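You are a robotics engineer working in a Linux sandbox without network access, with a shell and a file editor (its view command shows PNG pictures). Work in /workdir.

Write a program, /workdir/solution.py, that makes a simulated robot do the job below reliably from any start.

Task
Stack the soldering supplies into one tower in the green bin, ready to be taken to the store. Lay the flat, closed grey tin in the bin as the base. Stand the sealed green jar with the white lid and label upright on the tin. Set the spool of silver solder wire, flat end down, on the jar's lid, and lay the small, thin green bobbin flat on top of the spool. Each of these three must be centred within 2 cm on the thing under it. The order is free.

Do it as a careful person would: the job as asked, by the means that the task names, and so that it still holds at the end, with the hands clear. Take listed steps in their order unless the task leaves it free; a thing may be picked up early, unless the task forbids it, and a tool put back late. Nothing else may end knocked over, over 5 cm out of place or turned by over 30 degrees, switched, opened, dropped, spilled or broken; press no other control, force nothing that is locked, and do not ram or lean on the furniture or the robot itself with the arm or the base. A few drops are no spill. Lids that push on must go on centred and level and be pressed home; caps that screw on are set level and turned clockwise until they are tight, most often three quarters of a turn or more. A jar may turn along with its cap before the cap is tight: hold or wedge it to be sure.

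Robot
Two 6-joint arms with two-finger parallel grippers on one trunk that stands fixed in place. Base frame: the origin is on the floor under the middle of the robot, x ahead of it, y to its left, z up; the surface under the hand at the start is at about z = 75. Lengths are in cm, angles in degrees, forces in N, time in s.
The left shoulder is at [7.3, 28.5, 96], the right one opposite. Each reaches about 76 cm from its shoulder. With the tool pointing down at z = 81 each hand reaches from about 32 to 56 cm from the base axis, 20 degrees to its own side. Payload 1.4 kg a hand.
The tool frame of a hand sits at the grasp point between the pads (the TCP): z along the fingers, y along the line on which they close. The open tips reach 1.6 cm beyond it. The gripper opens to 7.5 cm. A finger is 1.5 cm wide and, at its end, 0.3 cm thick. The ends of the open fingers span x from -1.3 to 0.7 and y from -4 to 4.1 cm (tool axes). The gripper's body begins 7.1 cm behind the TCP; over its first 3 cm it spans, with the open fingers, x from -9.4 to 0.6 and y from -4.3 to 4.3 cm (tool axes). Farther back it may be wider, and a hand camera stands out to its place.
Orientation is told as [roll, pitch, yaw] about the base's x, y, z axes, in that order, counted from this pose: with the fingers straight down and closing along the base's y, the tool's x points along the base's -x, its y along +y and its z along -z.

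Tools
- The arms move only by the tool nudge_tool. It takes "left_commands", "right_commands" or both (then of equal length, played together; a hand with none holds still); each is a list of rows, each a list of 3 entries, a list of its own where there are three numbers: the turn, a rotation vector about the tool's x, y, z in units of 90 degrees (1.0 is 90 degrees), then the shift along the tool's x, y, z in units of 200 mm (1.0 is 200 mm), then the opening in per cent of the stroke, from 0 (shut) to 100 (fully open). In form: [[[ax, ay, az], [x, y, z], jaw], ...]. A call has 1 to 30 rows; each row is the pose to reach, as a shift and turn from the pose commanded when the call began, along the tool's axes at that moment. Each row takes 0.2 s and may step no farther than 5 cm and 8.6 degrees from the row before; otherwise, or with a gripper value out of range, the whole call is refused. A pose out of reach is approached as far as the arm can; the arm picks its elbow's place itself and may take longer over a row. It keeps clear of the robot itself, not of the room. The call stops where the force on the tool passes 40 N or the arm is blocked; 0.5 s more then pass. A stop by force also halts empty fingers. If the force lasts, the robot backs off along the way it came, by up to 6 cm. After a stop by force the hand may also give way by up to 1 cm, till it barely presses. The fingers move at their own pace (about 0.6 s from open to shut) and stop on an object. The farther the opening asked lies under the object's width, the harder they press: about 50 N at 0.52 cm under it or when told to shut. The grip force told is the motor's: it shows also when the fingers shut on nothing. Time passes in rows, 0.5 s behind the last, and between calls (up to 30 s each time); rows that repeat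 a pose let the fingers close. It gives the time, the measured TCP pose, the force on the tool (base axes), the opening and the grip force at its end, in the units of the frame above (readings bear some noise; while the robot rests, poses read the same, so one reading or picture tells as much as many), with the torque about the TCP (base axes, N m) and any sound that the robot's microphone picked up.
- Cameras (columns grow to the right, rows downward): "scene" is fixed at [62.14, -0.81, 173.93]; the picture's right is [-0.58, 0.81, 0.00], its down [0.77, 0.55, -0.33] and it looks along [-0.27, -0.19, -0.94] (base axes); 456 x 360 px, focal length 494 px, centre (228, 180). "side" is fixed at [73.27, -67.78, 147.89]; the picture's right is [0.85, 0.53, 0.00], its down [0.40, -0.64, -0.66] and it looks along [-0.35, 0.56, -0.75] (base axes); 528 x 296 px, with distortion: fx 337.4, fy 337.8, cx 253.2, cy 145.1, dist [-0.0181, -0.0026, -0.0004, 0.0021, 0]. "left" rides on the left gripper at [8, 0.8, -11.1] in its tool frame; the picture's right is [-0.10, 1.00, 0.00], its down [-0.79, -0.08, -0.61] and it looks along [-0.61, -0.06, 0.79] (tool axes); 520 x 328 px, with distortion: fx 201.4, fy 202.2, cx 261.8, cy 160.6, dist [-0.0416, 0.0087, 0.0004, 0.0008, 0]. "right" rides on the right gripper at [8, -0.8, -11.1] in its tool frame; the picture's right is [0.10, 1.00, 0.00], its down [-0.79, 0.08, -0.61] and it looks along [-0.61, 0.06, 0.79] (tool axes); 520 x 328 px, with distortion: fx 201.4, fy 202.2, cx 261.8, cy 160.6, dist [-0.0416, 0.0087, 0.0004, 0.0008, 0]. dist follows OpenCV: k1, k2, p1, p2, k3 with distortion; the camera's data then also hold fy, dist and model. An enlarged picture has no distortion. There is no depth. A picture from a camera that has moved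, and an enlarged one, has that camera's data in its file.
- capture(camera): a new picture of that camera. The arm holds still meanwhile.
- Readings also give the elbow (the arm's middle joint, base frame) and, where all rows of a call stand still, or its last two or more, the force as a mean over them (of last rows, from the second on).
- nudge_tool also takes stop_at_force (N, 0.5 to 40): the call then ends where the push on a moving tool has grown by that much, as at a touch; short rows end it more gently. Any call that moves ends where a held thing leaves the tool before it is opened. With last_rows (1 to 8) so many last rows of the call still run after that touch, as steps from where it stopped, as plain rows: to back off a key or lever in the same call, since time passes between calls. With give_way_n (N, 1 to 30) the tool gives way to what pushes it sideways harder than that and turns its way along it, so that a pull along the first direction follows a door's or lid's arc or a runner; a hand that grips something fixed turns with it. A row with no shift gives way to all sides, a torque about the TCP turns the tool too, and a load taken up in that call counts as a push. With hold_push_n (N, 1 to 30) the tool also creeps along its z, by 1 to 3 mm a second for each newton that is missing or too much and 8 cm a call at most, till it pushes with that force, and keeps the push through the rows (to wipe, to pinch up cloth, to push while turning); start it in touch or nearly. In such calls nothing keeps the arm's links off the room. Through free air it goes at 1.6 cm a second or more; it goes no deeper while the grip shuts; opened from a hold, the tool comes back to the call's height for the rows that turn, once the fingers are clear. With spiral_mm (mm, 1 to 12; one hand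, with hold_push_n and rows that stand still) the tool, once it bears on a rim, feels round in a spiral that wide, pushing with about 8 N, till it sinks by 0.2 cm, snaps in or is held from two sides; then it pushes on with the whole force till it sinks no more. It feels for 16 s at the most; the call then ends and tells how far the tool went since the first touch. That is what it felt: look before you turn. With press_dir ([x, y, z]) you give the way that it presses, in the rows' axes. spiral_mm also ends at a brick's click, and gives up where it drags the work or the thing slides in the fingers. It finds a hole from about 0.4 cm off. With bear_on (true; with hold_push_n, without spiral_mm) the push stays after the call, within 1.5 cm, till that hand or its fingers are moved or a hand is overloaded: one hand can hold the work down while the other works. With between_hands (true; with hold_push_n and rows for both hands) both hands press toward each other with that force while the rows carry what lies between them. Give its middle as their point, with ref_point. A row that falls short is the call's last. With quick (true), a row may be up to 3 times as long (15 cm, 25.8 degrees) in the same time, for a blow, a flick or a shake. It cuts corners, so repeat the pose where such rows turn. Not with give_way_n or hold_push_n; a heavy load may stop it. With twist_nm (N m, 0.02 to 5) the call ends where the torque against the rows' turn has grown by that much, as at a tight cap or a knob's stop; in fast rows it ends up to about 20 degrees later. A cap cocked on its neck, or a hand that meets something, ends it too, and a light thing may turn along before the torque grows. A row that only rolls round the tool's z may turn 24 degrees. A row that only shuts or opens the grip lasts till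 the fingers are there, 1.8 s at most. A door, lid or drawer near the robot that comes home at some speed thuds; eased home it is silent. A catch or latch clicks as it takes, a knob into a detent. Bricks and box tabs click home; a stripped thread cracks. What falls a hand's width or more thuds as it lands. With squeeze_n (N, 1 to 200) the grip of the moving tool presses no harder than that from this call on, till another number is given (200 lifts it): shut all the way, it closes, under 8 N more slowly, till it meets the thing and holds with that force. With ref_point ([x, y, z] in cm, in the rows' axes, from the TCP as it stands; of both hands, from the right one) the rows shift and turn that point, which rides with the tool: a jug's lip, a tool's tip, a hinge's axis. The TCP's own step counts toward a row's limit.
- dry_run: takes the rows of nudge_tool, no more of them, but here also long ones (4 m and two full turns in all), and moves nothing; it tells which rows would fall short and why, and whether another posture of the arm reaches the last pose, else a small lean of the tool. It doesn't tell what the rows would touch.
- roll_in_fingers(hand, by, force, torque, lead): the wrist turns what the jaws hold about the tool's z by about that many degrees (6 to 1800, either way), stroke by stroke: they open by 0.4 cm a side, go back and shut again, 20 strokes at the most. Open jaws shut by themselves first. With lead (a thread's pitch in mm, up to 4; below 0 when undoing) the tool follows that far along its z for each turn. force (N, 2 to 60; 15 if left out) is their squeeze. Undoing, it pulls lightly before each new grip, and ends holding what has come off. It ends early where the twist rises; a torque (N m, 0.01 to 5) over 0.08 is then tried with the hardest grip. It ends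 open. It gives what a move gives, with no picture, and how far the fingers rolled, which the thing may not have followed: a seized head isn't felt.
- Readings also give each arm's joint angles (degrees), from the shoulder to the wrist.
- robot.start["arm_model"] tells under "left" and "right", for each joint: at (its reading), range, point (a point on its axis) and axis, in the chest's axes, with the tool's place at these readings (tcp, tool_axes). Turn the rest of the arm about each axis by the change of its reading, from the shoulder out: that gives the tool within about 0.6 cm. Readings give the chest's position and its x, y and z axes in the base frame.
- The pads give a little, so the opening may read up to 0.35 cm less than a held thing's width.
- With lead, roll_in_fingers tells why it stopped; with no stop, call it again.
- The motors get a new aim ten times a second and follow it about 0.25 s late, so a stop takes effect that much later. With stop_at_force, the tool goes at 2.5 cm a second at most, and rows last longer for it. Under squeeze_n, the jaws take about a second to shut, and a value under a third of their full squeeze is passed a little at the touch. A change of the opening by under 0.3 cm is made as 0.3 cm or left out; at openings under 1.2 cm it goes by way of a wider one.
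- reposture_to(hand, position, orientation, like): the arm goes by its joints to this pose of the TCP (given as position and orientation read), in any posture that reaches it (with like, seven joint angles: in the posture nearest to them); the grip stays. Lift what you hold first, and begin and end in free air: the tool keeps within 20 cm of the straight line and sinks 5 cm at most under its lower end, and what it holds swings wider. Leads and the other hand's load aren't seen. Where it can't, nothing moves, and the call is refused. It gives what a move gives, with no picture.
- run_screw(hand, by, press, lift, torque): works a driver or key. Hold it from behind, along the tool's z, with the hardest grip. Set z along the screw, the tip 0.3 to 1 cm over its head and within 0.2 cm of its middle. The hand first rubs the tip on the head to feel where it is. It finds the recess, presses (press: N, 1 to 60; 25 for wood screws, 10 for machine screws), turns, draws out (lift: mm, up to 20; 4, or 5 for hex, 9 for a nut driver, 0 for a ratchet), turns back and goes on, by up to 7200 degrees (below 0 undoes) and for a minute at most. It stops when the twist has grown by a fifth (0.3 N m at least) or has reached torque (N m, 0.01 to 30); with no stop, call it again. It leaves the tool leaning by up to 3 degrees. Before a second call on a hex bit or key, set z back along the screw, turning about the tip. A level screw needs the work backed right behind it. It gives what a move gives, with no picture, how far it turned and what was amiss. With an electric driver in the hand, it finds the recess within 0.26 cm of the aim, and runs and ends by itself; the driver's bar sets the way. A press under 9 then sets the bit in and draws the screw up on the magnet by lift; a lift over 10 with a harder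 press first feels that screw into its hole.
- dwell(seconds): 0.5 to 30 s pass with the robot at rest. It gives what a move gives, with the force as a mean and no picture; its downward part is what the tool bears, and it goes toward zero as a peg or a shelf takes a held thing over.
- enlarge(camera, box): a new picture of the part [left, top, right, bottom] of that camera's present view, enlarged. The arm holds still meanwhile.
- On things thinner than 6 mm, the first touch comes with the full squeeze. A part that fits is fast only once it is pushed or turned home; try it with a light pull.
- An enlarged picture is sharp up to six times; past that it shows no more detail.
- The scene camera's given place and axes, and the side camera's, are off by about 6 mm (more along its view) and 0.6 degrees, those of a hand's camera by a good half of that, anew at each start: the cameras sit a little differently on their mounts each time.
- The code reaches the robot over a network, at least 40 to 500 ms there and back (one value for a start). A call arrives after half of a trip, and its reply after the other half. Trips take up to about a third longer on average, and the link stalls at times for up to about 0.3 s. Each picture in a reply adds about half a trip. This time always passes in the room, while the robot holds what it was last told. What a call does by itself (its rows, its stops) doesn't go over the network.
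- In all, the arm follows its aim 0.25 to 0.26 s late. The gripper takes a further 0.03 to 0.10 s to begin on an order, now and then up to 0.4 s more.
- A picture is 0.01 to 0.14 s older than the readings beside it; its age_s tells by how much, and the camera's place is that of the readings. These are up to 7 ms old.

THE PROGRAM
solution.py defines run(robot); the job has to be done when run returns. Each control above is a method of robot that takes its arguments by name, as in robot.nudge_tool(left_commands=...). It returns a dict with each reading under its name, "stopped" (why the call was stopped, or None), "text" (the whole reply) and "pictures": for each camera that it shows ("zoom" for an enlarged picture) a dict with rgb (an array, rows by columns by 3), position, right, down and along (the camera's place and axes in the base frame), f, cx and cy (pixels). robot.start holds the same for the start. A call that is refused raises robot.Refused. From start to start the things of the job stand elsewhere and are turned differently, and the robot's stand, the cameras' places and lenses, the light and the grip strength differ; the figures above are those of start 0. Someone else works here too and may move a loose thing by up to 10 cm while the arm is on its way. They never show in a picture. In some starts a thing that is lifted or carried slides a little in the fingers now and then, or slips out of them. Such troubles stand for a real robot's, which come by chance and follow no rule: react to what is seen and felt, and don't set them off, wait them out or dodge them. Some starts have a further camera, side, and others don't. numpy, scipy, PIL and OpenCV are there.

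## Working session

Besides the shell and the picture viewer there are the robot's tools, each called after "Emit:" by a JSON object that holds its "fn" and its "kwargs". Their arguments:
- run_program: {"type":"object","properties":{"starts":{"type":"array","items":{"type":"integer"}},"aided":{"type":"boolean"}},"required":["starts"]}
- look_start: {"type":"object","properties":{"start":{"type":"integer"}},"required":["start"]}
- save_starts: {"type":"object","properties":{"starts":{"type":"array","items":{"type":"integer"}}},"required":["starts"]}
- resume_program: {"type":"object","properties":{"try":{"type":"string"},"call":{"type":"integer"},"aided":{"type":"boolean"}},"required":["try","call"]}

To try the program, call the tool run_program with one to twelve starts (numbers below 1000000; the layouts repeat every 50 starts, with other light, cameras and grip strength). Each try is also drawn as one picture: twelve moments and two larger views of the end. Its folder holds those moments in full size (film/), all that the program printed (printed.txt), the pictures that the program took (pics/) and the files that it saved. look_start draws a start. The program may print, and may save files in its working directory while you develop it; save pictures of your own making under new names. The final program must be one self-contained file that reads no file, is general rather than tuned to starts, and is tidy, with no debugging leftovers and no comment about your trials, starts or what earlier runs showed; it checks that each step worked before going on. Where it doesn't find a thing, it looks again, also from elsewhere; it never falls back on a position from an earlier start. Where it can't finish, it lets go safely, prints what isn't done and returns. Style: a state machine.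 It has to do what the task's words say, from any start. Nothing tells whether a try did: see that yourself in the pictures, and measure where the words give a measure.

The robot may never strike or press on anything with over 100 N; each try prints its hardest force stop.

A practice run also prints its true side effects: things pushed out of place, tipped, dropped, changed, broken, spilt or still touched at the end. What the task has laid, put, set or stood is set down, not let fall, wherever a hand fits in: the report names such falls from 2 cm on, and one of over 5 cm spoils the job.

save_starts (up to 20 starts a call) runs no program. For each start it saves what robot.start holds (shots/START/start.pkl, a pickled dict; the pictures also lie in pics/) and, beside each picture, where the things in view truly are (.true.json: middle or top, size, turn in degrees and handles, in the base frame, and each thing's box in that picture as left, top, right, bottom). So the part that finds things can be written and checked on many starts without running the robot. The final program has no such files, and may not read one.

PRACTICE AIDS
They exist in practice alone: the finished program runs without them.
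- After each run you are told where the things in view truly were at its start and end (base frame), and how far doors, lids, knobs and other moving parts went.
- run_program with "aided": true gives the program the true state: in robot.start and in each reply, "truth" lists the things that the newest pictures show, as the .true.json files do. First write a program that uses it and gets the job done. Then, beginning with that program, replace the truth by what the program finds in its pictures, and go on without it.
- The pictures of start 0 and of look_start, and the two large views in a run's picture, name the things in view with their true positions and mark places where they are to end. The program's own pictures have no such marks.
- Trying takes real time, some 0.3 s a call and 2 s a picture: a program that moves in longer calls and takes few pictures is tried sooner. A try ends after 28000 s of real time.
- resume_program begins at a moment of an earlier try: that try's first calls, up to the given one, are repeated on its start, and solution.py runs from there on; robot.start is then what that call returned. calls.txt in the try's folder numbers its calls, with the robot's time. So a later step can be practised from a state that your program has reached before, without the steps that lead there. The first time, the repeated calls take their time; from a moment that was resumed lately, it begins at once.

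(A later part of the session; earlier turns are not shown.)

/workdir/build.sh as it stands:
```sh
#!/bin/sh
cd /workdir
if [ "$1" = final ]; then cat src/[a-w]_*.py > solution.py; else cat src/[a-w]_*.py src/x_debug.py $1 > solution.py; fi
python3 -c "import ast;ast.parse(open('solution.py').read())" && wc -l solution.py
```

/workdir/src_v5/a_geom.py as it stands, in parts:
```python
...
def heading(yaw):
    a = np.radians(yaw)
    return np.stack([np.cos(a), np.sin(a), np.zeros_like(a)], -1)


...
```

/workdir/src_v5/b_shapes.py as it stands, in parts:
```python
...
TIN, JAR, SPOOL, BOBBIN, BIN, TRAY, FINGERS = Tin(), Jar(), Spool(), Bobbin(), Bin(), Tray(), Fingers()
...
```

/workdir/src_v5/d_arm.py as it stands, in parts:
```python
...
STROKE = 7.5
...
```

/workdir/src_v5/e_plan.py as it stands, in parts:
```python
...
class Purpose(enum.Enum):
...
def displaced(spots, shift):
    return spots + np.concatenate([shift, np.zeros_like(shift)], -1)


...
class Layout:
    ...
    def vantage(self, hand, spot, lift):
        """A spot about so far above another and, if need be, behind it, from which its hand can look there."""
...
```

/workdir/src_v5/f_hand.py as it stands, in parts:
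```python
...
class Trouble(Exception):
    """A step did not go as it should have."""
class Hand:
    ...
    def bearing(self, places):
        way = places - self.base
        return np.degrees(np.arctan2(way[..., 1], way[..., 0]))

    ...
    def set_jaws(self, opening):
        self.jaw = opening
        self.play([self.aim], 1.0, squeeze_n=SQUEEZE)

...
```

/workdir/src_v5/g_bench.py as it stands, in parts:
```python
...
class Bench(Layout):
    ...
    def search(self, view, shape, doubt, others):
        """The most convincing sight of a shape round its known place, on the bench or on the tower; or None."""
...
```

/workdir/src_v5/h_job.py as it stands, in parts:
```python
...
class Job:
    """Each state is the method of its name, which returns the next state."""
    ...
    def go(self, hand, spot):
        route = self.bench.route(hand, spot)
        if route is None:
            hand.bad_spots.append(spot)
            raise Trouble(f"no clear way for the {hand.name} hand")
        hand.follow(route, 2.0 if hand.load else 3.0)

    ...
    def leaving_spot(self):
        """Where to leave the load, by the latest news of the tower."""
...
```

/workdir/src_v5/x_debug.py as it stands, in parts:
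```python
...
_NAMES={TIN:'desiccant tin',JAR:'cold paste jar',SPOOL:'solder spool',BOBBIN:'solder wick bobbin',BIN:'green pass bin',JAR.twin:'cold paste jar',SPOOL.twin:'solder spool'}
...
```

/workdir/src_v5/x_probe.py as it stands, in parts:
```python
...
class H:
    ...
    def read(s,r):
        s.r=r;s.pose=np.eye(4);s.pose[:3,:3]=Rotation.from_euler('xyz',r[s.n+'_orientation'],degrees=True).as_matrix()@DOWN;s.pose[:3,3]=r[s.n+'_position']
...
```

View /workdir/pics/a.png

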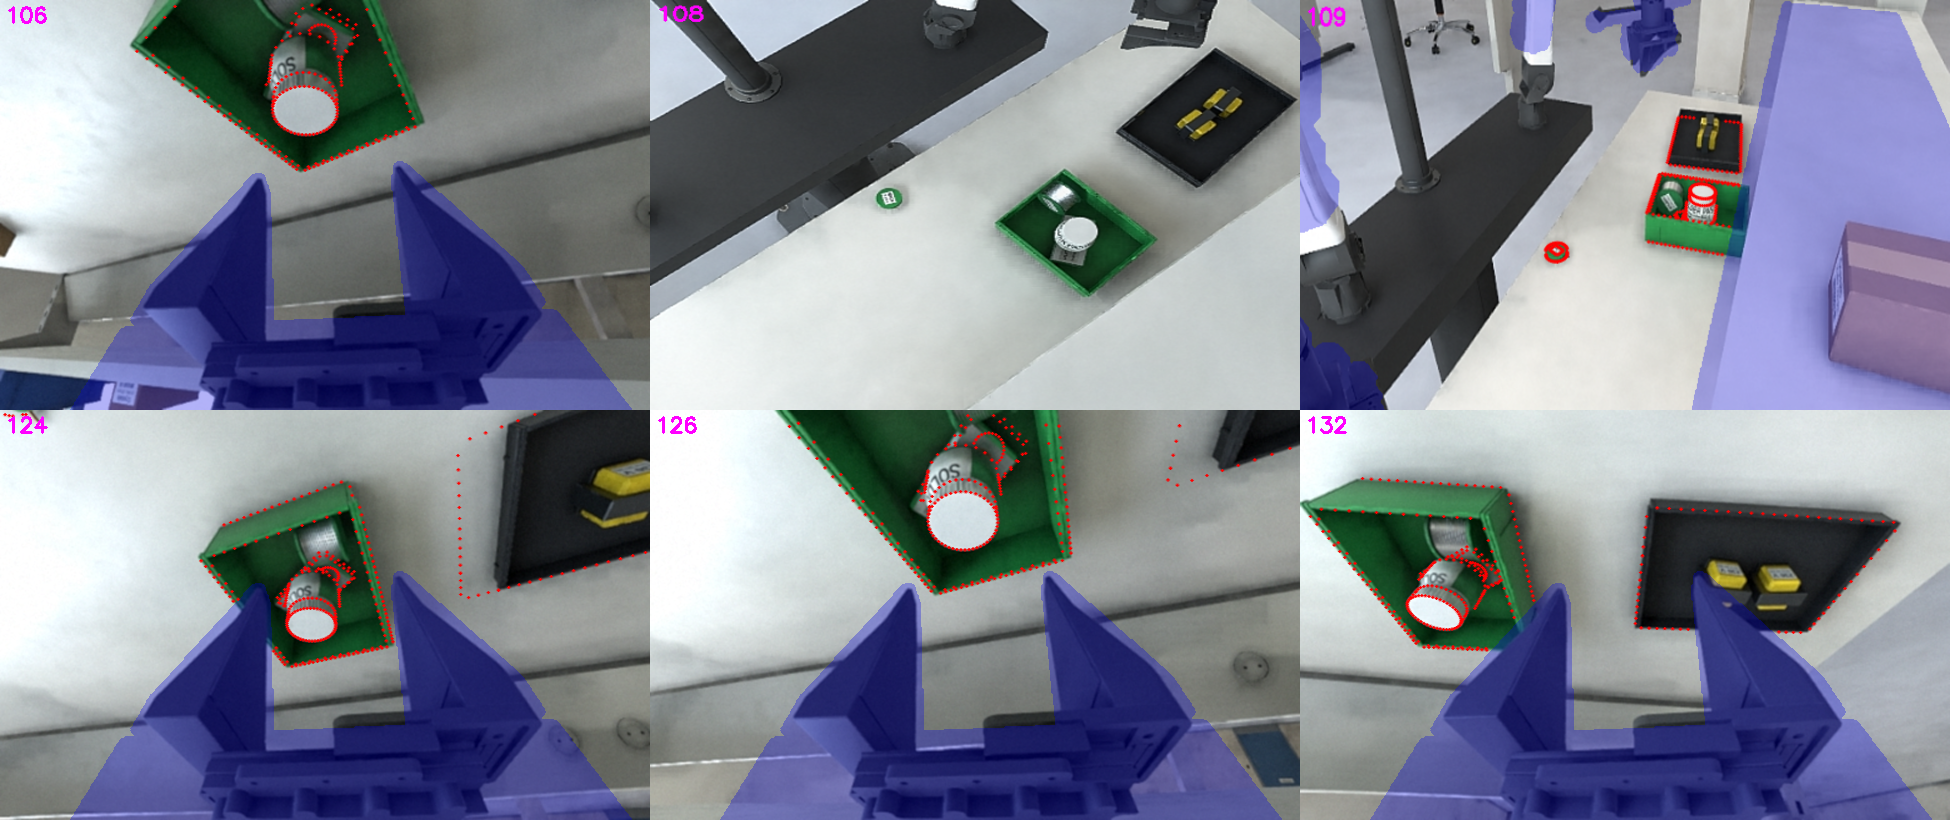

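```bash
cd /workdir && for f in 5 6 7 8; do echo "--- $f"; cat src/x_exp$f.py; done; sed -n 60,135p src/a_geom.py; cat dev.py
```

```text
--- 5
def run(robot):
    global _R
    _R=_Rob(robot);j=Job(_R);rng=np.random.default_rng(0);out=[]
    with open('debug.txt','w') as f,contextlib.redirect_stdout(f):
      for h in sorted(j.hands, key=lambda hand: -hand.side * hand.pose[1, 3]): j.park(h)
      j.look_from_above();L=Layout(j.hands,j.bench.furniture,{})
      for h in j.hands:
        for y0 in (-8,15):
          j.use(h);p=np.array([32,y0*h.side,92.]);j.go(h,spots_at(p,h.bearing(p),10))
          n=3000;P=np.column_stack([rng.uniform(19,32,n),(y0+rng.uniform(-8,25,n))*h.side,rng.uniform(76.3,86,n)])
          S=spots_at(P,h.bearing(P)+rng.uniform(-105,105,n),rng.uniform(-10,45,n))
          c,r=Posture(h.base,tool_pose(S)).spheres(h.side,7.5);gap=(L.furniture.solids[3].distance(c)-r).min(1)
          ok=np.flatnonzero((L.slack(h,S,7.5)>0)&(gap<6))[:110]
          for i in ok:
              jaw=rng.choice([100,87,57,0]);st=inverse(h.aim)@tool_pose(np.array([[*(S[i,:2]+[4,0]),92,*S[i,3:]],S[i]]))
              rows=[[(t/90).tolist(),(s[:3,3]/20).tolist(),int(jaw)] for t,s in zip(Rotation.from_matrix(st[:,:3,:3]).as_rotvec(degrees=True),st)]
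              o=robot.dry_run(**{h.name+'_commands':rows});out.append((h.side,h.base,S[i],jaw,{k:v for k,v in o.items() if k!='pictures'}))
    pickle.dump(out,open('dry.pkl','wb'));print(len(out),out[0][-1])
--- 6
def _lay(j,shape,rng):
    """practice only: lays a round thing on its side at a random place and yaw"""
    B=j.bench;T=shape.twin
    def do(m,lay):
        j.move,j.level=m,j.height();h=m.hand
        if j.approach() is State.CHOOSE: return False
        m.purpose=Purpose.RELAY
        if j.grasp() is State.CHOOSE: return False
        if lay:
            g=h.grip;own=spot_of(inverse(g));g=g@upright([0,0,0],own[3]+(0 if own[4]>0 else 180))
            h.load,h.grip,m.shape=T,g@inverse(T.lie),T
        j.carry();j.set_down();h.jaw=STROKE;h.shift(5*UP);return True
    for _ in range(3):
        ms=[]
        for h in j.hands:
            poses,cost=B.spare_poses(shape,h,[-135,-90,90,135,180])
            ms.append(B.transfer(Purpose.RIGHT,shape,poses,cost+rng.uniform(0,3,len(cost))))
        m=cheapest(ms)
        if m and m.cost<25:
            print('LAY',m.cost,m.take,m.leave)
            if do(m,True): break
        else:
            print('RELAY first');ms=[]
            for h in j.hands:
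                poses,cost=B.spare_poses(shape,h,[0]);on=B.grips(h,shape,poses,righting=True)[0].min(1)
                ms.append(B.transfer(Purpose.RELAY,shape,poses,cost+on))
            do(cheapest(ms),False)
    ms=[]
    for h in j.hands:
        poses,cost=B.spare_poses(T,h,[rng.uniform(-180,180)])
        ms.append(B.transfer(Purpose.RELAY,T,poses,0.1*cost+rng.uniform(0,6,len(cost))))
    m=cheapest(ms)
    if m: print('TURN',m.cost,m.take,m.leave);do(m,False)
def run(robot):
    global _R
    _R=_Rob(robot);j=Job(_R);rng=np.random.default_rng(int(abs(robot.start['left_position'][0])*100))
    try:
      with open('debug.txt','w',buffering=1) as f,contextlib.redirect_stdout(f):
        j.survey()
        for s in (JAR,SPOOL):
            try: _lay(j,s,rng)
            except Exception: traceback.print_exc(file=f)
        print('LAID',_R.n,[(s.name,b.place,yaw_of(b.pose)) for s,b in j.things.items() if s in TOPPLED])
        for s in TOPPLED: j.things.pop(s,None)
        j.recover();j.run()
    finally: pickle.dump((_R.log,_OBS),open('log.pkl','wb'))
--- 7
_run=run
def run(robot):
    global LONGEST_STRETCH
    tin=[t for t in robot.start['truth'] if t['name']=='desiccant tin'][0]
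    if tin['centre'][0]>75: LONGEST_STRETCH=49.6
    else:
        f=Bench.search
        Bench.search=lambda s,v,shape,*a: None if shape is BOBBIN else f(s,v,shape,*a)
    _run(robot)
--- 8
def run(robot):
    global _R
    _R=_Rob(robot);j=Job(_R);j.fixed_cameras=['scene','side'];j.bin_way=np.array([-14.4,-3.2,0])
    try:
      with open('debug.txt','w',buffering=1) as f,contextlib.redirect_stdout(f):
        h=j.hands[1];h.jaw=0;h.shift(np.array([-10,-2,6.]));h.set_jaws(STROKE)
        j.run()
    finally:
        print(''.join(l for l in open('debug.txt') if l[:3].isupper() and l[0]!='[' or l.startswith(('Not','The'))),end='')
        pickle.dump((_R.log,_OBS),open('log.pkl','wb'))


def spots_at(places, yaw, lean, bank=0.0):
    """Spots: tool poses told as [x, y, z, yaw, lean, bank].

    The fingers lean out along yaw and bank out to the left of it; with no bank the jaws are level.
    """
    return np.stack(np.broadcast_arrays(*np.moveaxis(np.asarray(places, float), -1, 0), wrap(yaw), lean, bank), -1)


def tool_pose(spot):
    spot = np.asarray(spot, float)
    lean, bank = np.radians(spot[..., 4:5]), np.radians(spot[..., 5:6])
    ahead = heading(spot[..., 3])
    y = np.cos(bank) * heading(spot[..., 3] + 90) + np.sin(bank) * UP
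    z = np.sin(lean) * ahead - np.cos(lean) * np.cross(ahead, y)
    return frame(np.cross(y, z), y, z, spot[..., :3])


def spot_of(pose):
    y, z = pose[:3, 1], pose[:3, 2]
    yaw = np.degrees(np.arctan2(-y[0], y[1]))
    lean = np.degrees(np.arctan2(z @ heading(yaw), -z @ np.cross(heading(yaw), y)))
    return spots_at(pose[:3, 3], yaw, lean, np.degrees(np.arcsin(y[2])))


def yaw_of(pose):
    return np.degrees(np.arctan2(pose[..., 1, 0], pose[..., 0, 0]))


def inverse(pose):
    return np.linalg.inv(pose)


def carry(pose, points):
    """Points (n x 3) taken through one pose or a stack of poses."""
    return points @ np.swapaxes(pose[..., :3, :3], -1, -2) + pose[..., None, :3, 3]


def local(pose, points):
    return (points - pose[:3, 3]) @ pose[:3, :3]


def shifted(pose, shift):
    pose = pose.copy()
    pose[..., :3, 3] += shift
    return pose


def nudged(twist, pivot):
    """The motion that shifts by twist[:3] and turns by twist[3:] (radians) about a pivot."""
    motion = np.eye(4)
    motion[:3, :3] = Rotation.from_rotvec(twist[3:]).as_matrix()
    motion[:3, 3] = twist[:3] + pivot - motion[:3, :3] @ pivot
    return motion


def turn_between(a, b):
    """Rotation vector (degrees, base axes) that takes a's axes to b's."""
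    return Rotation.from_matrix(b[:3, :3] @ a[:3, :3].T).as_rotvec(degrees=True)


def gap_between(a, b):
    return np.linalg.norm(b[:3, 3] - a[:3, 3]), np.linalg.norm(turn_between(a, b))


def twist_between(a, b):
    return np.r_[b[:3, 3] - a[:3, 3], np.radians(turn_between(a, b))]


def twisted(pose, twist):
    return nudged(twist, pose[:3, 3]) @ pose


def grid(*axes):
    return np.stack(np.meshgrid(*axes, indexing="ij"), -1).reshape(-1, len(axes)).astype(float)
import os; os.environ["OPENBLAS_NUM_THREADS"]="1"
import time
from util import *
np.set_printoptions(precision=2,suppress=True,linewidth=170)
exec(''.join(open(f).read() for f in sorted(glob.glob('/workdir/src/[a-w]_*.py'))))
NAMES={TIN:'desiccant tin',JAR:'cold paste jar',SPOOL:'solder spool',BOBBIN:'solder wick bobbin',BIN:'green pass bin'}
def tposes(T):
    if isinstance(T,list): T={t['name']:t for t in T}
    out={}
    for s,n in NAMES.items():
        if s is BIN:
            t=T.get(n) or T.get(n+' 901')
            if t: out[s]=upright([*t.get('centre',t.get('top'))[:2],75],t['yaw']+90)
        elif n in T: out[s]=upright([*T[n]['centre'][:2],T[n]['foot_top_z'][0]],T[n]['yaw'])
    return out
def draw(view,rgb,bodies,k=2,text=''):
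    im=cv2.resize(rgb[:,:,::-1],None,fx=k,fy=k,interpolation=cv2.INTER_CUBIC)
    m=cv2.resize(view.clear,None,fx=k,fy=k)<0.5; im[m]=im[m]*0.7+np.array([70,0,0])
    for b in bodies:
        e=view.visible_edges(b,bodies)
        if len(e):
            for p in view.project(e[:,:3]): cv2.circle(im,tuple((((p+.5)*k-.5)*16).astype(int)),16,(0,0,255),-1,cv2.LINE_AA,4)
    cv2.putText(im,text,(5,22),0,0.7,(255,0,255),2)
    return im
```

```bash
cd /workdir && cat > src/x_exp10.py <<'EOF'
# practice only: lets things fall over the bin, to see what states come of it
MOST_DEAD_ENDS=1
_run=run
def run(robot):
    seed=int(abs(robot.start['left_position'][0])*100);rng=np.random.default_rng(seed)
    drops=[[TIN,JAR,SPOOL,BOBBIN],[SPOOL,BOBBIN],[BOBBIN,BOBBIN],[JAR,SPOOL]][seed%4]
    plain=Job.carry
    def carry_(j):
        m,h=j.move,j.move.hand
        if m.purpose is Purpose.STACK and m.shape in drops:
            drops.remove(m.shape);back=m.origin[:3,3]-m.target[:3,3]
            off=rng.uniform(2,7.5)*heading(np.degrees(np.arctan2(back[1],back[0]))+rng.uniform(-25,25))
            j.go(h,j.bench.vantage(h,displaced(j.leaving_spot(),off+heading(h.bearing(m.target[:3,3]))),4.5+m.shape.tip))
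            h.load=None;h.set_jaws(STROKE);h.set_jaws(0.0);_R.dwell(seconds=1.5)
            T=[t for t in _R.capture(camera='scene').get('truth') or [] if t['name'] in _NAMES.values()]
            print('DROPPED',_R.n,m.shape.name,off[:2].round(1),' '.join('%s%s t%s'%(t['name'].split()[-1],t['centre'],t.get('tilt')) for t in T if t['centre'][2]>75.5 or 1))
            raise Trouble('dropped')
        return plain(j)
    Job.carry=carry_
    _run(robot)
EOF
./build.sh src/x_exp10.py
```

```text
2355 solution.py
```

Emit:
{"fn": "run_program", "kwargs": {"starts": [502,507,508,510,511,515,520,524,525,526,540,543], "aided": true}}

```text
start 502: the program ran to its end; ended at 321 s after 161 calls; force stops 0; side effects: tin spool was dropped, not set down; picture: runs/039_start502/film.png
truly, at the start (base frame, cm): desiccant tin middle [53.3, -36.4, 75.7], turned 89.0 degrees; green pass bin 901 top [55.0, -10.2, 75.4], turned -86.0 degrees; cold paste jar middle [37.0, -12.2, 78.0], turned -30.0 degrees; solder spool middle [34.0, 5.9, 77.0], turned -85.0 degrees; solder wick bobbin middle [31.8, -35.4, 75.4], turned 130.0 degrees; lid middle [37.0, -12.2, 80.6], turned -30.0 degrees; small transformer middle [50.3, 21.4, 77.7], turned -88.0 degrees; green pass bin middle [55.0, -10.2, 78.0], turned -86.0 degrees; black antistatic tray middle [50.0, 24.8, 76.2], turned -83.0 degrees; small transformer middle [49.8, 28.3, 77.7], turned -79.0 degrees; pin headers box middle [50.0, -70.0, 78.0], turned -60.0 degrees
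truly, at the end (base frame, cm): desiccant tin middle [53.6, -10.5, 76.1], turned -115.0 degrees; green pass bin 901 top [54.2, -10.0, 75.4], turned -86.0 degrees; cold paste jar middle [53.4, -10.6, 79.8], turned -111.0 degrees; solder spool middle [48.0, -7.6, 78.3], turned 167.0 degrees; solder wick bobbin middle [31.8, -35.4, 75.4], turned 130.0 degrees; pin headers box middle [50.0, -70.0, 78.0], turned -60.0 degrees; small transformer middle [49.8, 28.3, 77.7], turned -79.0 degrees; black antistatic tray middle [50.0, 24.8, 76.2], turned -83.0 degrees; small transformer middle [50.3, 21.4, 77.7], turned -88.0 degrees
DROPPED 72 spool [-4.9  5.1] tin[53.5, -10.5, 76.1] t0 jar[55.1, -11.6, 79.8] t0 spool[48.1, -7.7, 78.3] t90 bobbin[31.8, -35.4, 75.4] t0 bin[54.2, -10.0, 78.0] t0
CARRY: dropped
Not found: the spool.
Not done: the spool is not in its place in the tower.
Not done: the bobbin is not in its place in the tower.

start 507: the program ran to its end; ended at 227 s after 136 calls; force stops 0; side effects: tin spool was dropped, not set down; picture: runs/039_start507/film.png
truly, at the start (base frame, cm): desiccant tin middle [52.1, -16.1, 75.7], turned 91.0 degrees; green pass bin 901 top [55.3, 5.0, 75.4], turned -86.0 degrees; cold paste jar middle [37.3, 3.0, 78.0], turned -30.0 degrees; solder spool middle [36.7, 16.6, 77.0], turned 132.0 degrees; solder wick bobbin middle [41.0, -13.1, 75.4], turned -162.0 degrees; lid middle [37.3, 3.0, 80.6], turned -30.0 degrees; green pass bin middle [55.3, 5.0, 78.0], turned -86.0 degrees; pin headers box middle [55.0, -70.0, 78.0], turned -60.0 degrees; small transformer middle [50.6, 36.6, 77.7], turned -88.0 degrees
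truly, at the end (base frame, cm): desiccant tin middle [53.7, 5.0, 76.1], turned 56.0 degrees; green pass bin 901 top [54.7, 5.1, 75.4], turned -85.0 degrees; cold paste jar middle [54.1, 4.4, 79.8], turned -43.0 degrees; solder spool middle [47.6, 8.1, 78.4], turned 112.0 degrees; solder wick bobbin middle [41.0, -13.1, 75.4], turned -162.0 degrees; small transformer middle [50.1, 43.5, 77.7], turned -79.0 degrees; black antistatic tray middle [50.3, 40.0, 76.2], turned -83.0 degrees; small transformer middle [50.6, 36.6, 77.7], turned -88.0 degrees; pin headers box middle [55.0, -70.0, 78.0], turned -60.0 degrees
DROPPED 72 spool [-2.6  1.6] tin[53.7, 5.0, 76.1] t0 jar[54.1, 4.4, 79.8] t0 spool[47.6, 8.1, 78.4] t90 bobbin[41.0, -13.1, 75.4] t0 bin[54.7, 5.1, 78.0] t0
CARRY: dropped
Not found: the spool.
Not done: the spool is not in its place in the tower.
Not done: the bobbin is not in its place in the tower.

start 508: the program ran to its end; ended at 245 s after 166 calls; force stops 0; side effects: wick was dropped, not set down; picture: runs/039_start508/film.png
truly, at the start (base frame, cm): desiccant tin middle [57.0, -10.2, 75.7], turned 42.0 degrees; green pass bin 901 top [50.0, 12.3, 75.4], turned -86.0 degrees; cold paste jar middle [32.0, 10.3, 78.0], turned -30.0 degrees; solder spool middle [26.6, 29.0, 77.0], turned -57.0 degrees; solder wick bobbin middle [34.1, -6.7, 75.4], turned -68.0 degrees; lid middle [32.0, 10.3, 80.6], turned -30.0 degrees; small transformer middle [45.3, 43.9, 77.7], turned -88.0 degrees; green pass bin middle [50.0, 12.3, 78.0], turned -86.0 degrees; black antistatic tray middle [45.0, 47.3, 76.2], turned -83.0 degrees; small transformer middle [44.8, 50.8, 77.7], turned -79.0 degrees; pin headers box middle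 [45.0, -70.0, 78.0], turned -60.0 degrees
truly, at the end (base frame, cm): desiccant tin middle [48.7, 12.2, 76.1], turned -55.0 degrees; green pass bin 901 top [50.0, 12.3, 75.4], turned -86.0 degrees; cold paste jar middle [48.6, 12.4, 79.8], turned -16.0 degrees; solder spool middle [48.4, 12.5, 85.1], turned -17.0 degrees; solder wick bobbin middle [43.2, 9.1, 77.6], turned 22.0 degrees; small transformer middle [44.8, 50.8, 77.7], turned -79.0 degrees; small transformer middle [45.3, 43.9, 77.7], turned -88.0 degrees; black antistatic tray middle [45.0, 47.3, 76.2], turned -83.0 degrees; pin headers box middle [45.0, -70.0, 78.0], turned -60.0 degrees; lid middle [48.6, 12.4, 82.4], turned -16.0 degrees
DROPPED 124 bobbin [-1.3 -2.7] tin[48.7, 12.2, 76.1] t0 jar[48.6, 12.4, 79.8] t0 spool[48.4, 12.5, 85.1] t0 bobbin[34.0, -38.8, 75.4] t0 bin[50.0, 12.3, 78.0] t0
CARRY: dropped
DROPPED 147 bobbin [-1.4 -6.9] tin[48.7, 12.2, 76.1] t0 jar[48.6, 12.4, 79.8] t0 spool[48.4, 12.5, 85.1] t0 bobbin[43.2, 9.1, 77.6] t90 bin[50.0, 12.3, 78.0] t0
CARRY: dropped
The tower stands in the bin.

start 510: the program ran to its end; ended at 237 s after 136 calls; force stops 0; side effects: tin spool was dropped, not set down; picture: runs/039_start510/film.png
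truly, at the start (base frame, cm): desiccant tin middle [51.1, -25.4, 75.7], turned -41.0 degrees; green pass bin 901 top [55.0, 0.8, 75.4], turned -86.0 degrees; cold paste jar middle [37.0, -1.2, 78.0], turned -30.0 degrees; solder spool middle [36.3, 10.0, 77.0], turned -69.0 degrees; solder wick bobbin middle [35.8, -19.7, 75.4], turned 107.0 degrees; lid middle [37.0, -1.2, 80.6], turned -30.0 degrees; green pass bin middle [55.0, 0.8, 78.0], turned -86.0 degrees; pin headers box middle [50.0, -70.0, 78.0], turned -60.0 degrees; small transformer middle [50.3, 32.4, 77.7], turned -88.0 degrees; black antistatic tray middle [50.0, 35.8, 76.2], turned -83.0 degrees; small transformer middle [49.8, 39.3, 77.7], turned -79.0 degrees
truly, at the end (base frame, cm): desiccant tin middle [53.5, 0.7, 76.1], turned 65.0 degrees; cold paste jar middle [53.8, 0.7, 79.8], turned -41.0 degrees; solder spool middle [48.8, 3.9, 78.4], turned -91.0 degrees; solder wick bobbin middle [35.8, -19.7, 75.4], turned 107.0 degrees; small transformer middle [49.8, 39.3, 77.7], turned -79.0 degrees; black antistatic tray middle [50.0, 35.8, 76.2], turned -83.0 degrees; small transformer middle [50.3, 32.4, 77.7], turned -88.0 degrees; pin headers box middle [50.0, -70.0, 78.0], turned -60.0 degrees
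DROPPED 72 spool [-2.   2.1] tin[53.5, 0.7, 76.1] t0 jar[53.8, 0.7, 79.8] t0 spool[48.8, 3.9, 78.4] t90 bobbin[35.8, -19.7, 75.4] t0 bin[54.4, 0.9, 78.0] t0
CARRY: dropped
Not found: the spool.
Not done: the spool is not in its place in the tower.
Not done: the bobbin is not in its place in the tower.

start 511: the program ran to its end; ended at 395 s after 205 calls; force stops 0; side effects: tin spool was dropped, not set down; desiccant tin was let fall 2 cm into its place; picture: runs/039_start511/film.png
truly, at the start (base frame, cm): desiccant tin middle [45.3, -3.0, 75.7], turned 31.0 degrees; green pass bin 901 top [50.0, 22.2, 75.4], turned -86.0 degrees; cold paste jar middle [32.0, 20.2, 78.0], turned -30.0 degrees; solder spool middle [33.1, 35.2, 77.0], turned -90.0 degrees; solder wick bobbin middle [23.7, -3.9, 75.4], turned -162.0 degrees; lid middle [32.0, 20.2, 80.6], turned -30.0 degrees; green pass bin middle [50.0, 22.2, 78.0], turned -86.0 degrees; small transformer middle [45.3, 53.8, 77.7], turned -88.0 degrees; pin headers box middle [45.0, -70.0, 78.0], turned -60.0 degrees; black antistatic tray middle [45.0, 57.2, 76.2], turned -83.0 degrees; small transformer middle [44.8, 60.7, 77.7], turned -79.0 degrees
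truly, at the end (base frame, cm): desiccant tin middle [47.9, 19.9, 76.1], turned -17.0 degrees; green pass bin 901 top [50.1, 22.1, 75.4], turned -86.0 degrees; cold paste jar middle [44.6, 23.4, 79.8], turned 35.0 degrees; solder spool middle [27.0, 21.3, 77.0], turned -14.0 degrees; solder wick bobbin middle [23.7, -3.9, 75.4], turned -162.0 degrees; small transformer middle [45.3, 53.8, 77.7], turned -88.0 degrees; small transformer middle [44.8, 60.7, 77.7], turned -79.0 degrees; black antistatic tray middle [45.0, 57.2, 76.2], turned -83.0 degrees; pin headers box middle [45.0, -70.0, 78.0], turned -60.0 degrees; lid middle [44.6, 23.4, 82.4], turned 35.0 degrees; green pass bin middle [50.1, 22.1, 78.0], turned -86.0 degrees
DROPPED 25 tin [ 0.1 -6. ] tin[45.3, 17.3, 81.7] t0 jar[32.0, 20.2, 78.0] t0 spool[33.1, 35.2, 77.0] t0 bobbin[23.7, -3.9, 75.4] t0 bin[50.0, 22.2, 78.0] t0
CARRY: dropped
DROPPED 48 jar [-5.1  0.9] tin[45.3, 17.3, 81.7] t0 jar[34.3, 27.4, 78.1] t90 spool[33.1, 35.2, 77.0] t0 bobbin[23.7, -3.9, 75.4] t0 bin[50.1, 22.2, 78.0] t0
CARRY: dropped
DROPPED 141 spool [-4.9  3. ] tin[47.9, 19.9, 76.1] t0 jar[44.6, 23.4, 79.8] t0 spool[27.0, 21.3, 77.0] t180 bobbin[23.7, -3.9, 75.4] t0 bin[50.1, 22.1, 78.0] t0
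CARRY: dropped
Not found: the spool.
Not done: the spool is not in its place in the tower.
Not done: the bobbin is not in its place in the tower.

start 515: the program ran to its end; ended at 346 s after 205 calls; force stops 0; side effects: wick on the floor; tin spool was dropped, not set down; desiccant tin was let fall 3 cm into its place; picture: runs/039_start515/film.png
truly, at the start (base frame, cm): desiccant tin middle [45.4, -33.9, 75.7], turned -61.0 degrees; green pass bin 901 top [55.0, -9.6, 75.4], turned -86.0 degrees; cold paste jar middle [37.0, -11.6, 78.0], turned -30.0 degrees; solder spool middle [34.1, 6.6, 77.0], turned 151.0 degrees; solder wick bobbin middle [28.3, -19.4, 75.4], turned 69.0 degrees; lid middle [37.0, -11.6, 80.6], turned -30.0 degrees; small transformer middle [50.3, 22.0, 77.7], turned -88.0 degrees; green pass bin middle [55.0, -9.6, 78.0], turned -86.0 degrees; black antistatic tray middle [50.0, 25.4, 76.2], turned -83.0 degrees; small transformer middle [49.8, 28.9, 77.7], turned -79.0 degrees
truly, at the end (base frame, cm): desiccant tin middle [51.8, -11.5, 76.1], turned 43.0 degrees; green pass bin 901 top [54.9, -9.5, 75.4], turned -86.0 degrees; cold paste jar middle [51.2, -12.6, 79.8], turned 73.0 degrees; solder spool middle [49.4, -5.7, 78.3], turned 94.0 degrees; solder wick bobbin middle [-29.9, -34.0, 0.4], turned -30.0 degrees; pin headers box middle [50.0, -70.0, 78.0], turned -60.0 degrees; small transformer middle [49.8, 28.9, 77.7], turned -79.0 degrees; black antistatic tray middle [50.0, 25.4, 76.2], turned -83.0 degrees; small transformer middle [50.3, 22.0, 77.7], turned -88.0 degrees
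DROPPED 24 tin [-2.4 -3.5] tin[51.0, -11.4, 76.1] t0 jar[37.0, -11.6, 78.0] t0 spool[34.1, 6.6, 77.0] t0 bobbin[28.3, -19.4, 75.4] t0 bin[55.0, -9.8, 78.0] t0
CARRY: dropped
DROPPED 47 jar [-5.4  1.1] tin[51.0, -11.4, 76.1] t0 jar[28.1, -17.1, 78.1] t90 spool[34.1, 6.6, 77.0] t0 bobbin[-29.9, -34.0, 0.4] t0 bin[55.0, -9.8, 78.0] t0
CARRY: dropped
DROPPED 141 spool [-2.9  3.3] tin[51.8, -11.5, 76.1] t0 jar[51.2, -12.6, 79.8] t0 spool[49.4, -5.7, 78.3] t90 bobbin[-29.9, -34.0, 0.4] t0 bin[54.9, -9.5, 78.0] t0
CARRY: dropped
Not found: the spool.
Not done: the spool is not in its place in the tower.
Not done: the bobbin is not in its place in the tower.

start 520: the program ran to its end; ended at 202 s after 112 calls; force stops 0; side effects: wick was dropped, not set down; picture: runs/039_start520/film.png
truly, at the start (base frame, cm): desiccant tin middle [49.4, -35.4, 75.7], turned 20.0 degrees; green pass bin 901 top [60.0, -13.5, 75.4], turned -86.0 degrees; cold paste jar middle [42.0, -15.5, 78.0], turned -30.0 degrees; solder spool middle [33.3, -4.9, 77.0], turned -162.0 degrees; solder wick bobbin middle [38.8, -23.9, 75.4], turned 4.0 degrees; lid middle [42.0, -15.5, 80.6], turned -30.0 degrees; small transformer middle [55.3, 18.1, 77.7], turned -88.0 degrees; green pass bin middle [60.0, -13.5, 78.0], turned -86.0 degrees; black antistatic tray middle [55.0, 21.5, 76.2], turned -83.0 degrees; small transformer middle [54.8, 25.0, 77.7], turned -79.0 degrees
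truly, at the end (base frame, cm): desiccant tin middle [58.5, -13.3, 76.1], turned 54.0 degrees; green pass bin 901 top [60.0, -13.5, 75.4], turned -86.0 degrees; cold paste jar middle [58.3, -13.5, 79.8], turned -34.0 degrees; solder spool middle [58.4, -13.6, 85.1], turned 178.0 degrees; solder wick bobbin middle [53.0, -17.3, 76.7], turned 178.0 degrees; small transformer middle [54.8, 25.0, 77.7], turned -79.0 degrees; pin headers box middle [55.0, -75.0, 78.0], turned -60.0 degrees; black antistatic tray middle [55.0, 21.5, 76.2], turned -83.0 degrees
DROPPED 97 bobbin [-6.2 -3.5] tin[58.5, -13.3, 76.1] t0 jar[58.3, -13.5, 79.8] t0 spool[58.4, -13.6, 85.1] t0 bobbin[53.0, -17.3, 76.7] t156 bin[60.0, -13.5, 78.0] t0
CARRY: dropped
The tower stands in the bin.

start 524: the program ran to its end; ended at 196 s after 117 calls; force stops 0; side effects: paste cold1 tipped; paste cold1 was dropped, not set down; picture: runs/039_start524/film.png
truly, at the start (base frame, cm): desiccant tin middle [59.8, -25.6, 75.7], turned 29.0 degrees; green pass bin 901 top [55.0, -4.2, 75.4], turned -86.0 degrees; cold paste jar middle [37.0, -6.2, 78.0], turned -30.0 degrees; solder spool middle [37.9, 7.1, 77.0], turned -117.0 degrees; solder wick bobbin middle [30.2, -31.2, 75.4], turned 93.0 degrees; lid middle [37.0, -6.2, 80.6], turned -30.0 degrees; green pass bin middle [55.0, -4.2, 78.0], turned -86.0 degrees; small transformer middle [50.3, 27.4, 77.7], turned -88.0 degrees; black antistatic tray middle [50.0, 30.8, 76.2], turned -83.0 degrees; small transformer middle [49.8, 34.3, 77.7], turned -79.0 degrees
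truly, at the end (base frame, cm): desiccant tin middle [51.9, -4.0, 76.1], turned 60.0 degrees; green pass bin 901 top [50.2, -3.6, 75.4], turned -86.0 degrees; cold paste jar middle [46.6, -1.0, 78.5], turned 51.0 degrees; solder spool middle [37.9, 7.1, 77.0], turned -117.0 degrees; solder wick bobbin middle [30.2, -31.2, 75.4], turned 93.0 degrees; small transformer middle [49.8, 34.3, 77.7], turned -79.0 degrees; black antistatic tray middle [50.0, 30.8, 76.2], turned -83.0 degrees; small transformer middle [50.3, 27.4, 77.7], turned -88.0 degrees; pin headers box middle [50.0, -75.0, 78.0], turned -60.0 degrees
DROPPED 53 jar [-4.8 -0.5] tin[51.9, -4.0, 76.1] t0 jar[46.6, -1.0, 78.5] t90 spool[37.9, 7.1, 77.0] t0 bobbin[30.2, -31.2, 75.4] t0 bin[50.2, -3.6, 78.0] t0
CARRY: dropped
Not found: the jar.
Not done: the jar is not in its place in the tower.
Not done: the spool is not in its place in the tower.
Not done: the bobbin is not in its place in the tower.

start 525: the program ran to its end; ended at 246 s after 150 calls; force stops 0; side effects: tin spool was dropped, not set down; picture: runs/039_start525/film.png
truly, at the start (base frame, cm): desiccant tin middle [54.1, -2.7, 75.7], turned 119.0 degrees; green pass bin 901 top [50.0, 20.7, 75.4], turned -86.0 degrees; cold paste jar middle [32.0, 18.7, 78.0], turned -30.0 degrees; solder spool middle [38.7, 34.7, 77.0], turned 87.0 degrees; solder wick bobbin middle [24.6, 2.6, 75.4], turned -23.0 degrees; lid middle [32.0, 18.7, 80.6], turned -30.0 degrees; small transformer middle [45.3, 52.3, 77.7], turned -88.0 degrees; green pass bin middle [50.0, 20.7, 78.0], turned -86.0 degrees; black antistatic tray middle [45.0, 55.7, 76.2], turned -83.0 degrees; small transformer middle [44.8, 59.2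, 77.7], turned -79.0 degrees; pin headers box middle [45.0, -70.0, 78.0], turned -60.0 degrees
truly, at the end (base frame, cm): desiccant tin middle [50.5, 20.5, 76.1], turned 176.0 degrees; green pass bin 901 top [49.6, 21.0, 75.4], turned -85.0 degrees; cold paste jar middle [50.6, 20.2, 79.8], turned -2.0 degrees; solder spool middle [43.2, 23.3, 78.3], turned -4.0 degrees; solder wick bobbin middle [24.6, 2.6, 75.4], turned -23.0 degrees; small transformer middle [45.3, 52.3, 77.7], turned -88.0 degrees; small transformer middle [44.8, 59.2, 77.7], turned -79.0 degrees; black antistatic tray middle [45.0, 55.7, 76.2], turned -83.0 degrees; pin headers box middle [45.0, -70.0, 78.0], turned -60.0 degrees; lid middle [50.6, 20.2, 82.4], turned -2.0 degrees; green pass bin middle [49.6, 21.0, 78.0], turned -85.0 degrees
RESULT RAKE bank 0.0 from [53.3 -3.3] planned [-1.7 -4. ] got [-3.5 -4.8]
DROPPED 86 spool [-1.8  4.6] tin[50.5, 20.5, 76.1] t0 jar[50.6, 20.2, 79.8] t0 spool[43.2, 23.3, 78.3] t90 bobbin[24.6, 2.6, 75.4] t0 bin[49.6, 21.0, 78.0] t0
CARRY: dropped
Not found: the spool.
Not done: the spool is not in its place in the tower.
Not done: the bobbin is not in its place in the tower.

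start 526: the program ran to its end; ended at 572 s after 294 calls; force stops 0; side effects: greenbin was pushed out of place; picture: runs/039_start526/film.png
truly, at the start (base frame, cm): desiccant tin middle [49.4, -11.7, 75.7], turned -40.0 degrees; green pass bin 901 top [55.0, 17.3, 75.4], turned -86.0 degrees; cold paste jar middle [37.0, 15.3, 78.0], turned -30.0 degrees; solder spool middle [36.6, 31.5, 77.0], turned 73.0 degrees; solder wick bobbin middle [37.1, -9.6, 75.4], turned -62.0 degrees; lid middle [37.0, 15.3, 80.6], turned -30.0 degrees; green pass bin middle [55.0, 17.3, 78.0], turned -86.0 degrees; pin headers box middle [50.0, -65.0, 78.0], turned -60.0 degrees; small transformer middle [50.3, 48.9, 77.7], turned -88.0 degrees; black antistatic tray middle [50.0, 52.3, 76.2], turned -83.0 degrees; small transformer middle [49.8, 55.8, 77.7], turned -79.0 degrees
truly, at the end (base frame, cm): desiccant tin middle [42.9, 18.8, 76.1], turned -25.0 degrees; green pass bin 901 top [41.1, 19.8, 75.4], turned -25.0 degrees; cold paste jar middle [36.0, 15.1, 78.4], turned -39.0 degrees; solder spool middle [35.0, 33.3, 77.0], turned 63.0 degrees; solder wick bobbin middle [37.2, -9.6, 75.4], turned -62.0 degrees; small transformer middle [50.3, 48.9, 77.7], turned -88.0 degrees; small transformer middle [49.8, 55.8, 77.7], turned -79.0 degrees; black antistatic tray middle [50.0, 52.3, 76.2], turned -83.0 degrees; pin headers box middle [50.0, -65.0, 78.0], turned -60.0 degrees; green pass bin middle [41.1, 19.8, 78.0], turned -25.0 degrees; lid middle [36.0, 15.1, 81.0], turned -39.0 degrees
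DROPPED 49 jar [-3.5  0.1] tin[56.2, 18.5, 76.1] t0 jar[47.9, 18.1, 78.4] t0 spool[36.6, 31.5, 77.0] t0 bobbin[37.1, -9.6, 75.4] t0 bin[54.5, 17.3, 78.0] t0
CARRY: dropped
SET_DOWN: the jar came to rest -1.1 cm from the height expected
SET_DOWN: the jar came to rest -1.3 cm from the height expected
SET_DOWN: the jar came to rest +0.9 cm from the height expected
RECOVER: the jar has left the fingers
SET_DOWN: the jar came to rest -1.4 cm from the height expected
SET_DOWN: the jar came to rest -1.5 cm from the height expected
SET_DOWN: the jar has left the fingers
CHECK: the jar is not where it was expected
SET_DOWN: the jar came to rest -1.2 cm from the height expected
Not done: the jar is not in its place in the tower.
Not done: the spool is not in its place in the tower.
Not done: the bobbin is not in its place in the tower.

start 540: the program ran to its end; ended at 188 s after 125 calls; force stops 0; side effects: wick was dropped, not set down; picture: runs/039_start540/film.png
truly, at the start (base frame, cm): desiccant tin middle [50.2, -2.7, 75.7], turned 17.0 degrees; green pass bin 901 top [55.0, 21.9, 75.4], turned -86.0 degrees; cold paste jar middle [37.0, 19.9, 78.0], turned -30.0 degrees; solder spool middle [31.2, 38.7, 77.0], turned -177.0 degrees; solder wick bobbin middle [27.8, 13.6, 75.4], turned -146.0 degrees; lid middle [37.0, 19.9, 80.6], turned -30.0 degrees; green pass bin middle [55.0, 21.9, 78.0], turned -86.0 degrees; small transformer middle [50.3, 53.5, 77.7], turned -88.0 degrees; pin headers box middle [50.0, -65.0, 78.0], turned -60.0 degrees; black antistatic tray middle [50.0, 56.9, 76.2], turned -83.0 degrees; small transformer middle [49.8, 60.4, 77.7], turned -79.0 degrees
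truly, at the end (base frame, cm): desiccant tin middle [55.4, 21.9, 76.1], turned 3.0 degrees; green pass bin 901 top [55.0, 21.9, 75.4], turned -86.0 degrees; cold paste jar middle [55.2, 22.1, 79.8], turned -22.0 degrees; solder spool middle [55.0, 21.9, 85.1], turned 125.0 degrees; solder wick bobbin middle [48.1, 20.4, 75.8], turned -90.0 degrees; small transformer middle [50.3, 53.5, 77.7], turned -88.0 degrees; small transformer middle [49.8, 60.4, 77.7], turned -79.0 degrees; black antistatic tray middle [50.0, 56.9, 76.2], turned -83.0 degrees; pin headers box middle [50.0, -65.0, 78.0], turned -60.0 degrees; lid middle [55.2, 22.1, 82.4], turned -22.0 degrees; green pass bin middle [55.0, 21.9, 78.0], turned -86.0 degrees
DROPPED 103 bobbin [-7.1 -1.1] tin[55.4, 21.9, 76.1] t0 jar[55.2, 22.1, 79.8] t0 spool[55.0, 21.9, 85.1] t0 bobbin[48.1, 20.4, 75.8] t0 bin[55.0, 21.9, 78.0] t0
CARRY: dropped
Not done: the bobbin is not in its place in the tower.

start 543: the program ran to its end; ended at 204 s after 138 calls; force stops 0; side effects: wick was dropped, not set down; picture: runs/039_start543/film.png
truly, at the start (base frame, cm): desiccant tin middle [30.7, -27.8, 75.7], turned 56.0 degrees; green pass bin 901 top [41.9, 0.0, 75.4], turned -86.0 degrees; cold paste jar middle [23.9, -2.0, 78.0], turned -30.0 degrees; solder spool middle [22.6, 11.7, 77.0], turned 102.0 degrees; solder wick bobbin middle [29.7, -18.5, 75.4], turned -178.0 degrees; lid middle [23.9, -2.0, 80.6], turned -30.0 degrees; green pass bin middle [41.9, 0.0, 78.0], turned -86.0 degrees; small transformer middle [37.2, 31.6, 77.7], turned -88.0 degrees; black antistatic tray middle [36.9, 35.0, 76.2], turned -83.0 degrees; small transformer middle [36.7, 38.5, 77.7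], turned -79.0 degrees
truly, at the end (base frame, cm): desiccant tin middle [42.0, 0.2, 76.1], turned 64.0 degrees; green pass bin 901 top [41.9, 0.0, 75.4], turned -86.0 degrees; cold paste jar middle [42.0, 0.0, 79.8], turned -33.0 degrees; solder spool middle [42.0, -0.1, 85.1], turned 179.0 degrees; solder wick bobbin middle [38.5, -5.2, 76.7], turned 174.0 degrees; small transformer middle [36.7, 38.5, 77.7], turned -79.0 degrees; black antistatic tray middle [36.9, 35.0, 76.2], turned -83.0 degrees; small transformer middle [37.2, 31.6, 77.7], turned -88.0 degrees; pin headers box middle [45.0, -75.0, 78.0], turned -60.0 degrees
DROPPED 95 bobbin [-1.8 -5.6] tin[42.0, 0.2, 76.1] t0 jar[42.0, 0.0, 79.8] t0 spool[42.0, -0.1, 85.1] t0 bobbin[38.5, -5.2, 76.7] t156 bin[41.9, 0.0, 78.0] t0
CARRY: dropped
The tower stands in the bin.
```

```bash
cd /workdir && cat > t_where.py <<'EOF'
import glob,pickle,numpy as np,re
for d in sorted(glob.glob('runs/0*_start*')):
    try: txt=open(d+'/debug.txt').read()
    except: continue
    if 'held thing left' not in txt: continue
    L=txt.split('\n')
    for i,l in enumerate(L):
        if 'held thing left' in l and l[:3].isupper():
            ch=[k for k in range(i) if L[k].startswith('[choose')]
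            if not ch: continue
            k=ch[-1];m=re.findall(r'\[([-\d. ]+)\]',L[k]);
            if len(m)<2: continue
            take,leave=[np.array(x.split(),float) for x in m[-2:]]
            nx=[x for x in L[i:] if ' to(' in x]
            if not nx: continue
            p=np.array(re.search(r'\[([-\d. ]+)\]',nx[0]).group(1).split(),float)
            print(d[5:],L[k-1].split(',')[1][:14],l[:5],'gone %.0f up %.0f, left to go %.0f'%(np.hypot(*(p-take)[:2]),p[2]-2-take[2],np.hypot(*(p-leave)[:2])))
EOF
python3 t_where.py | awk '{print}' | sort -k2,2 | cut -c1-90
```

```text
014_start56  jar: set it o GRASP gone 2 up 5, left to go 16
014_start59  jar: set it o CARRY gone 2 up 11, left to go 15
014_start63  jar: put it d GRASP gone 2 up 6, left to go 14
017_start28  jar: set it o GRASP gone 1 up 4, left to go 15
018_start41  jar: set it o CARRY gone 2 up 10, left to go 17
018_start48  jar: set it o CARRY gone 3 up 12, left to go 15
020_start76  jar: set it o SET_D gone 42 up 5, left to go 1
034_start419  jar: set it o GRASP gone 2 up 6, left to go 22
035_start419  jar: put it d CARRY gone 4 up 11, left to go 14
037_start50913  jar: set it o GRASP gone 3 up 5, left to go 16
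037_start51014  jar: set it o GRASP gone 2 up 4, left to go 15
011_start1  spool: set it GRASP gone 1 up 6, left to go 0
014_start60  spool: set it CARRY gone 8 up 10, left to go 12
014_start60  spool: set it GRASP gone 1 up 3, left to go 18
014_start60  spool: set it GRASP gone 1 up 4, left to go 19
014_start63  spool: set it GRASP gone 0 up 4, left to go 19
018_start34  spool: set it GRASP gone 1 up 3, left to go 24
018_start36  spool: set it CARRY gone 6 up 8, left to go 12
022_start41  spool: set it CARRY gone 4 up 9, left to go 12
026_start305  spool: set it GRASP gone 1 up 4, left to go 17
027_start20705  spool: set it CARRY gone 2 up 8, left to go 16
034_start419  spool: set it CARRY gone 2 up 6, left to go 14
034_start419  spool: set it CARRY gone 3 up 7, left to go 13
037_start50710  spool: set it CARRY gone 2 up 9, left to go 18
038_start60117  spool: set it CARRY gone 4 up 6, left to go 18
038_start60423  spool: set it CARRY gone 4 up 9, left to go 19
038_start60625  spool: set it CARRY gone 1 up 10, left to go 16
038_start60625  spool: set it CARRY gone 14 up 13, left to go 3
038_start61029  spool: set it CARRY gone 6 up 11, left to go 13
011_start1  tin: set it o CARRY gone 4 up 8, left to go 22
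011_start2  tin: set it o CARRY gone 6 up 9, left to go 26
011_start2  tin: set it o GRASP gone 3 up 3, left to go 26
014_start57  tin: set it o CARRY gone 10 up 9, left to go 12
014_start63  tin: set it o GRASP gone 3 up 3, left to go 24
026_start361  tin: put it d CARRY gone 2 up 4, left to go 6
035_start40436  tin: set it o CARRY gone 6 up 9, left to go 22
035_start40639  tin: set it o GRASP gone 0 up 2, left to go 25
037_start50306  tin: put it d CARRY gone 6 up 8, left to go 0
038_start60827  tin: set it o CARRY gone 1 up 9, left to go 22
038_start60827  tin: set it o CARRY gone 5 up 9, left to go 20
038_start61029  tin: put it d CARRY gone 9 up 7, left to go 18
020_start82  toppled spool SET_D gone 3 up 3, left to go 1
```

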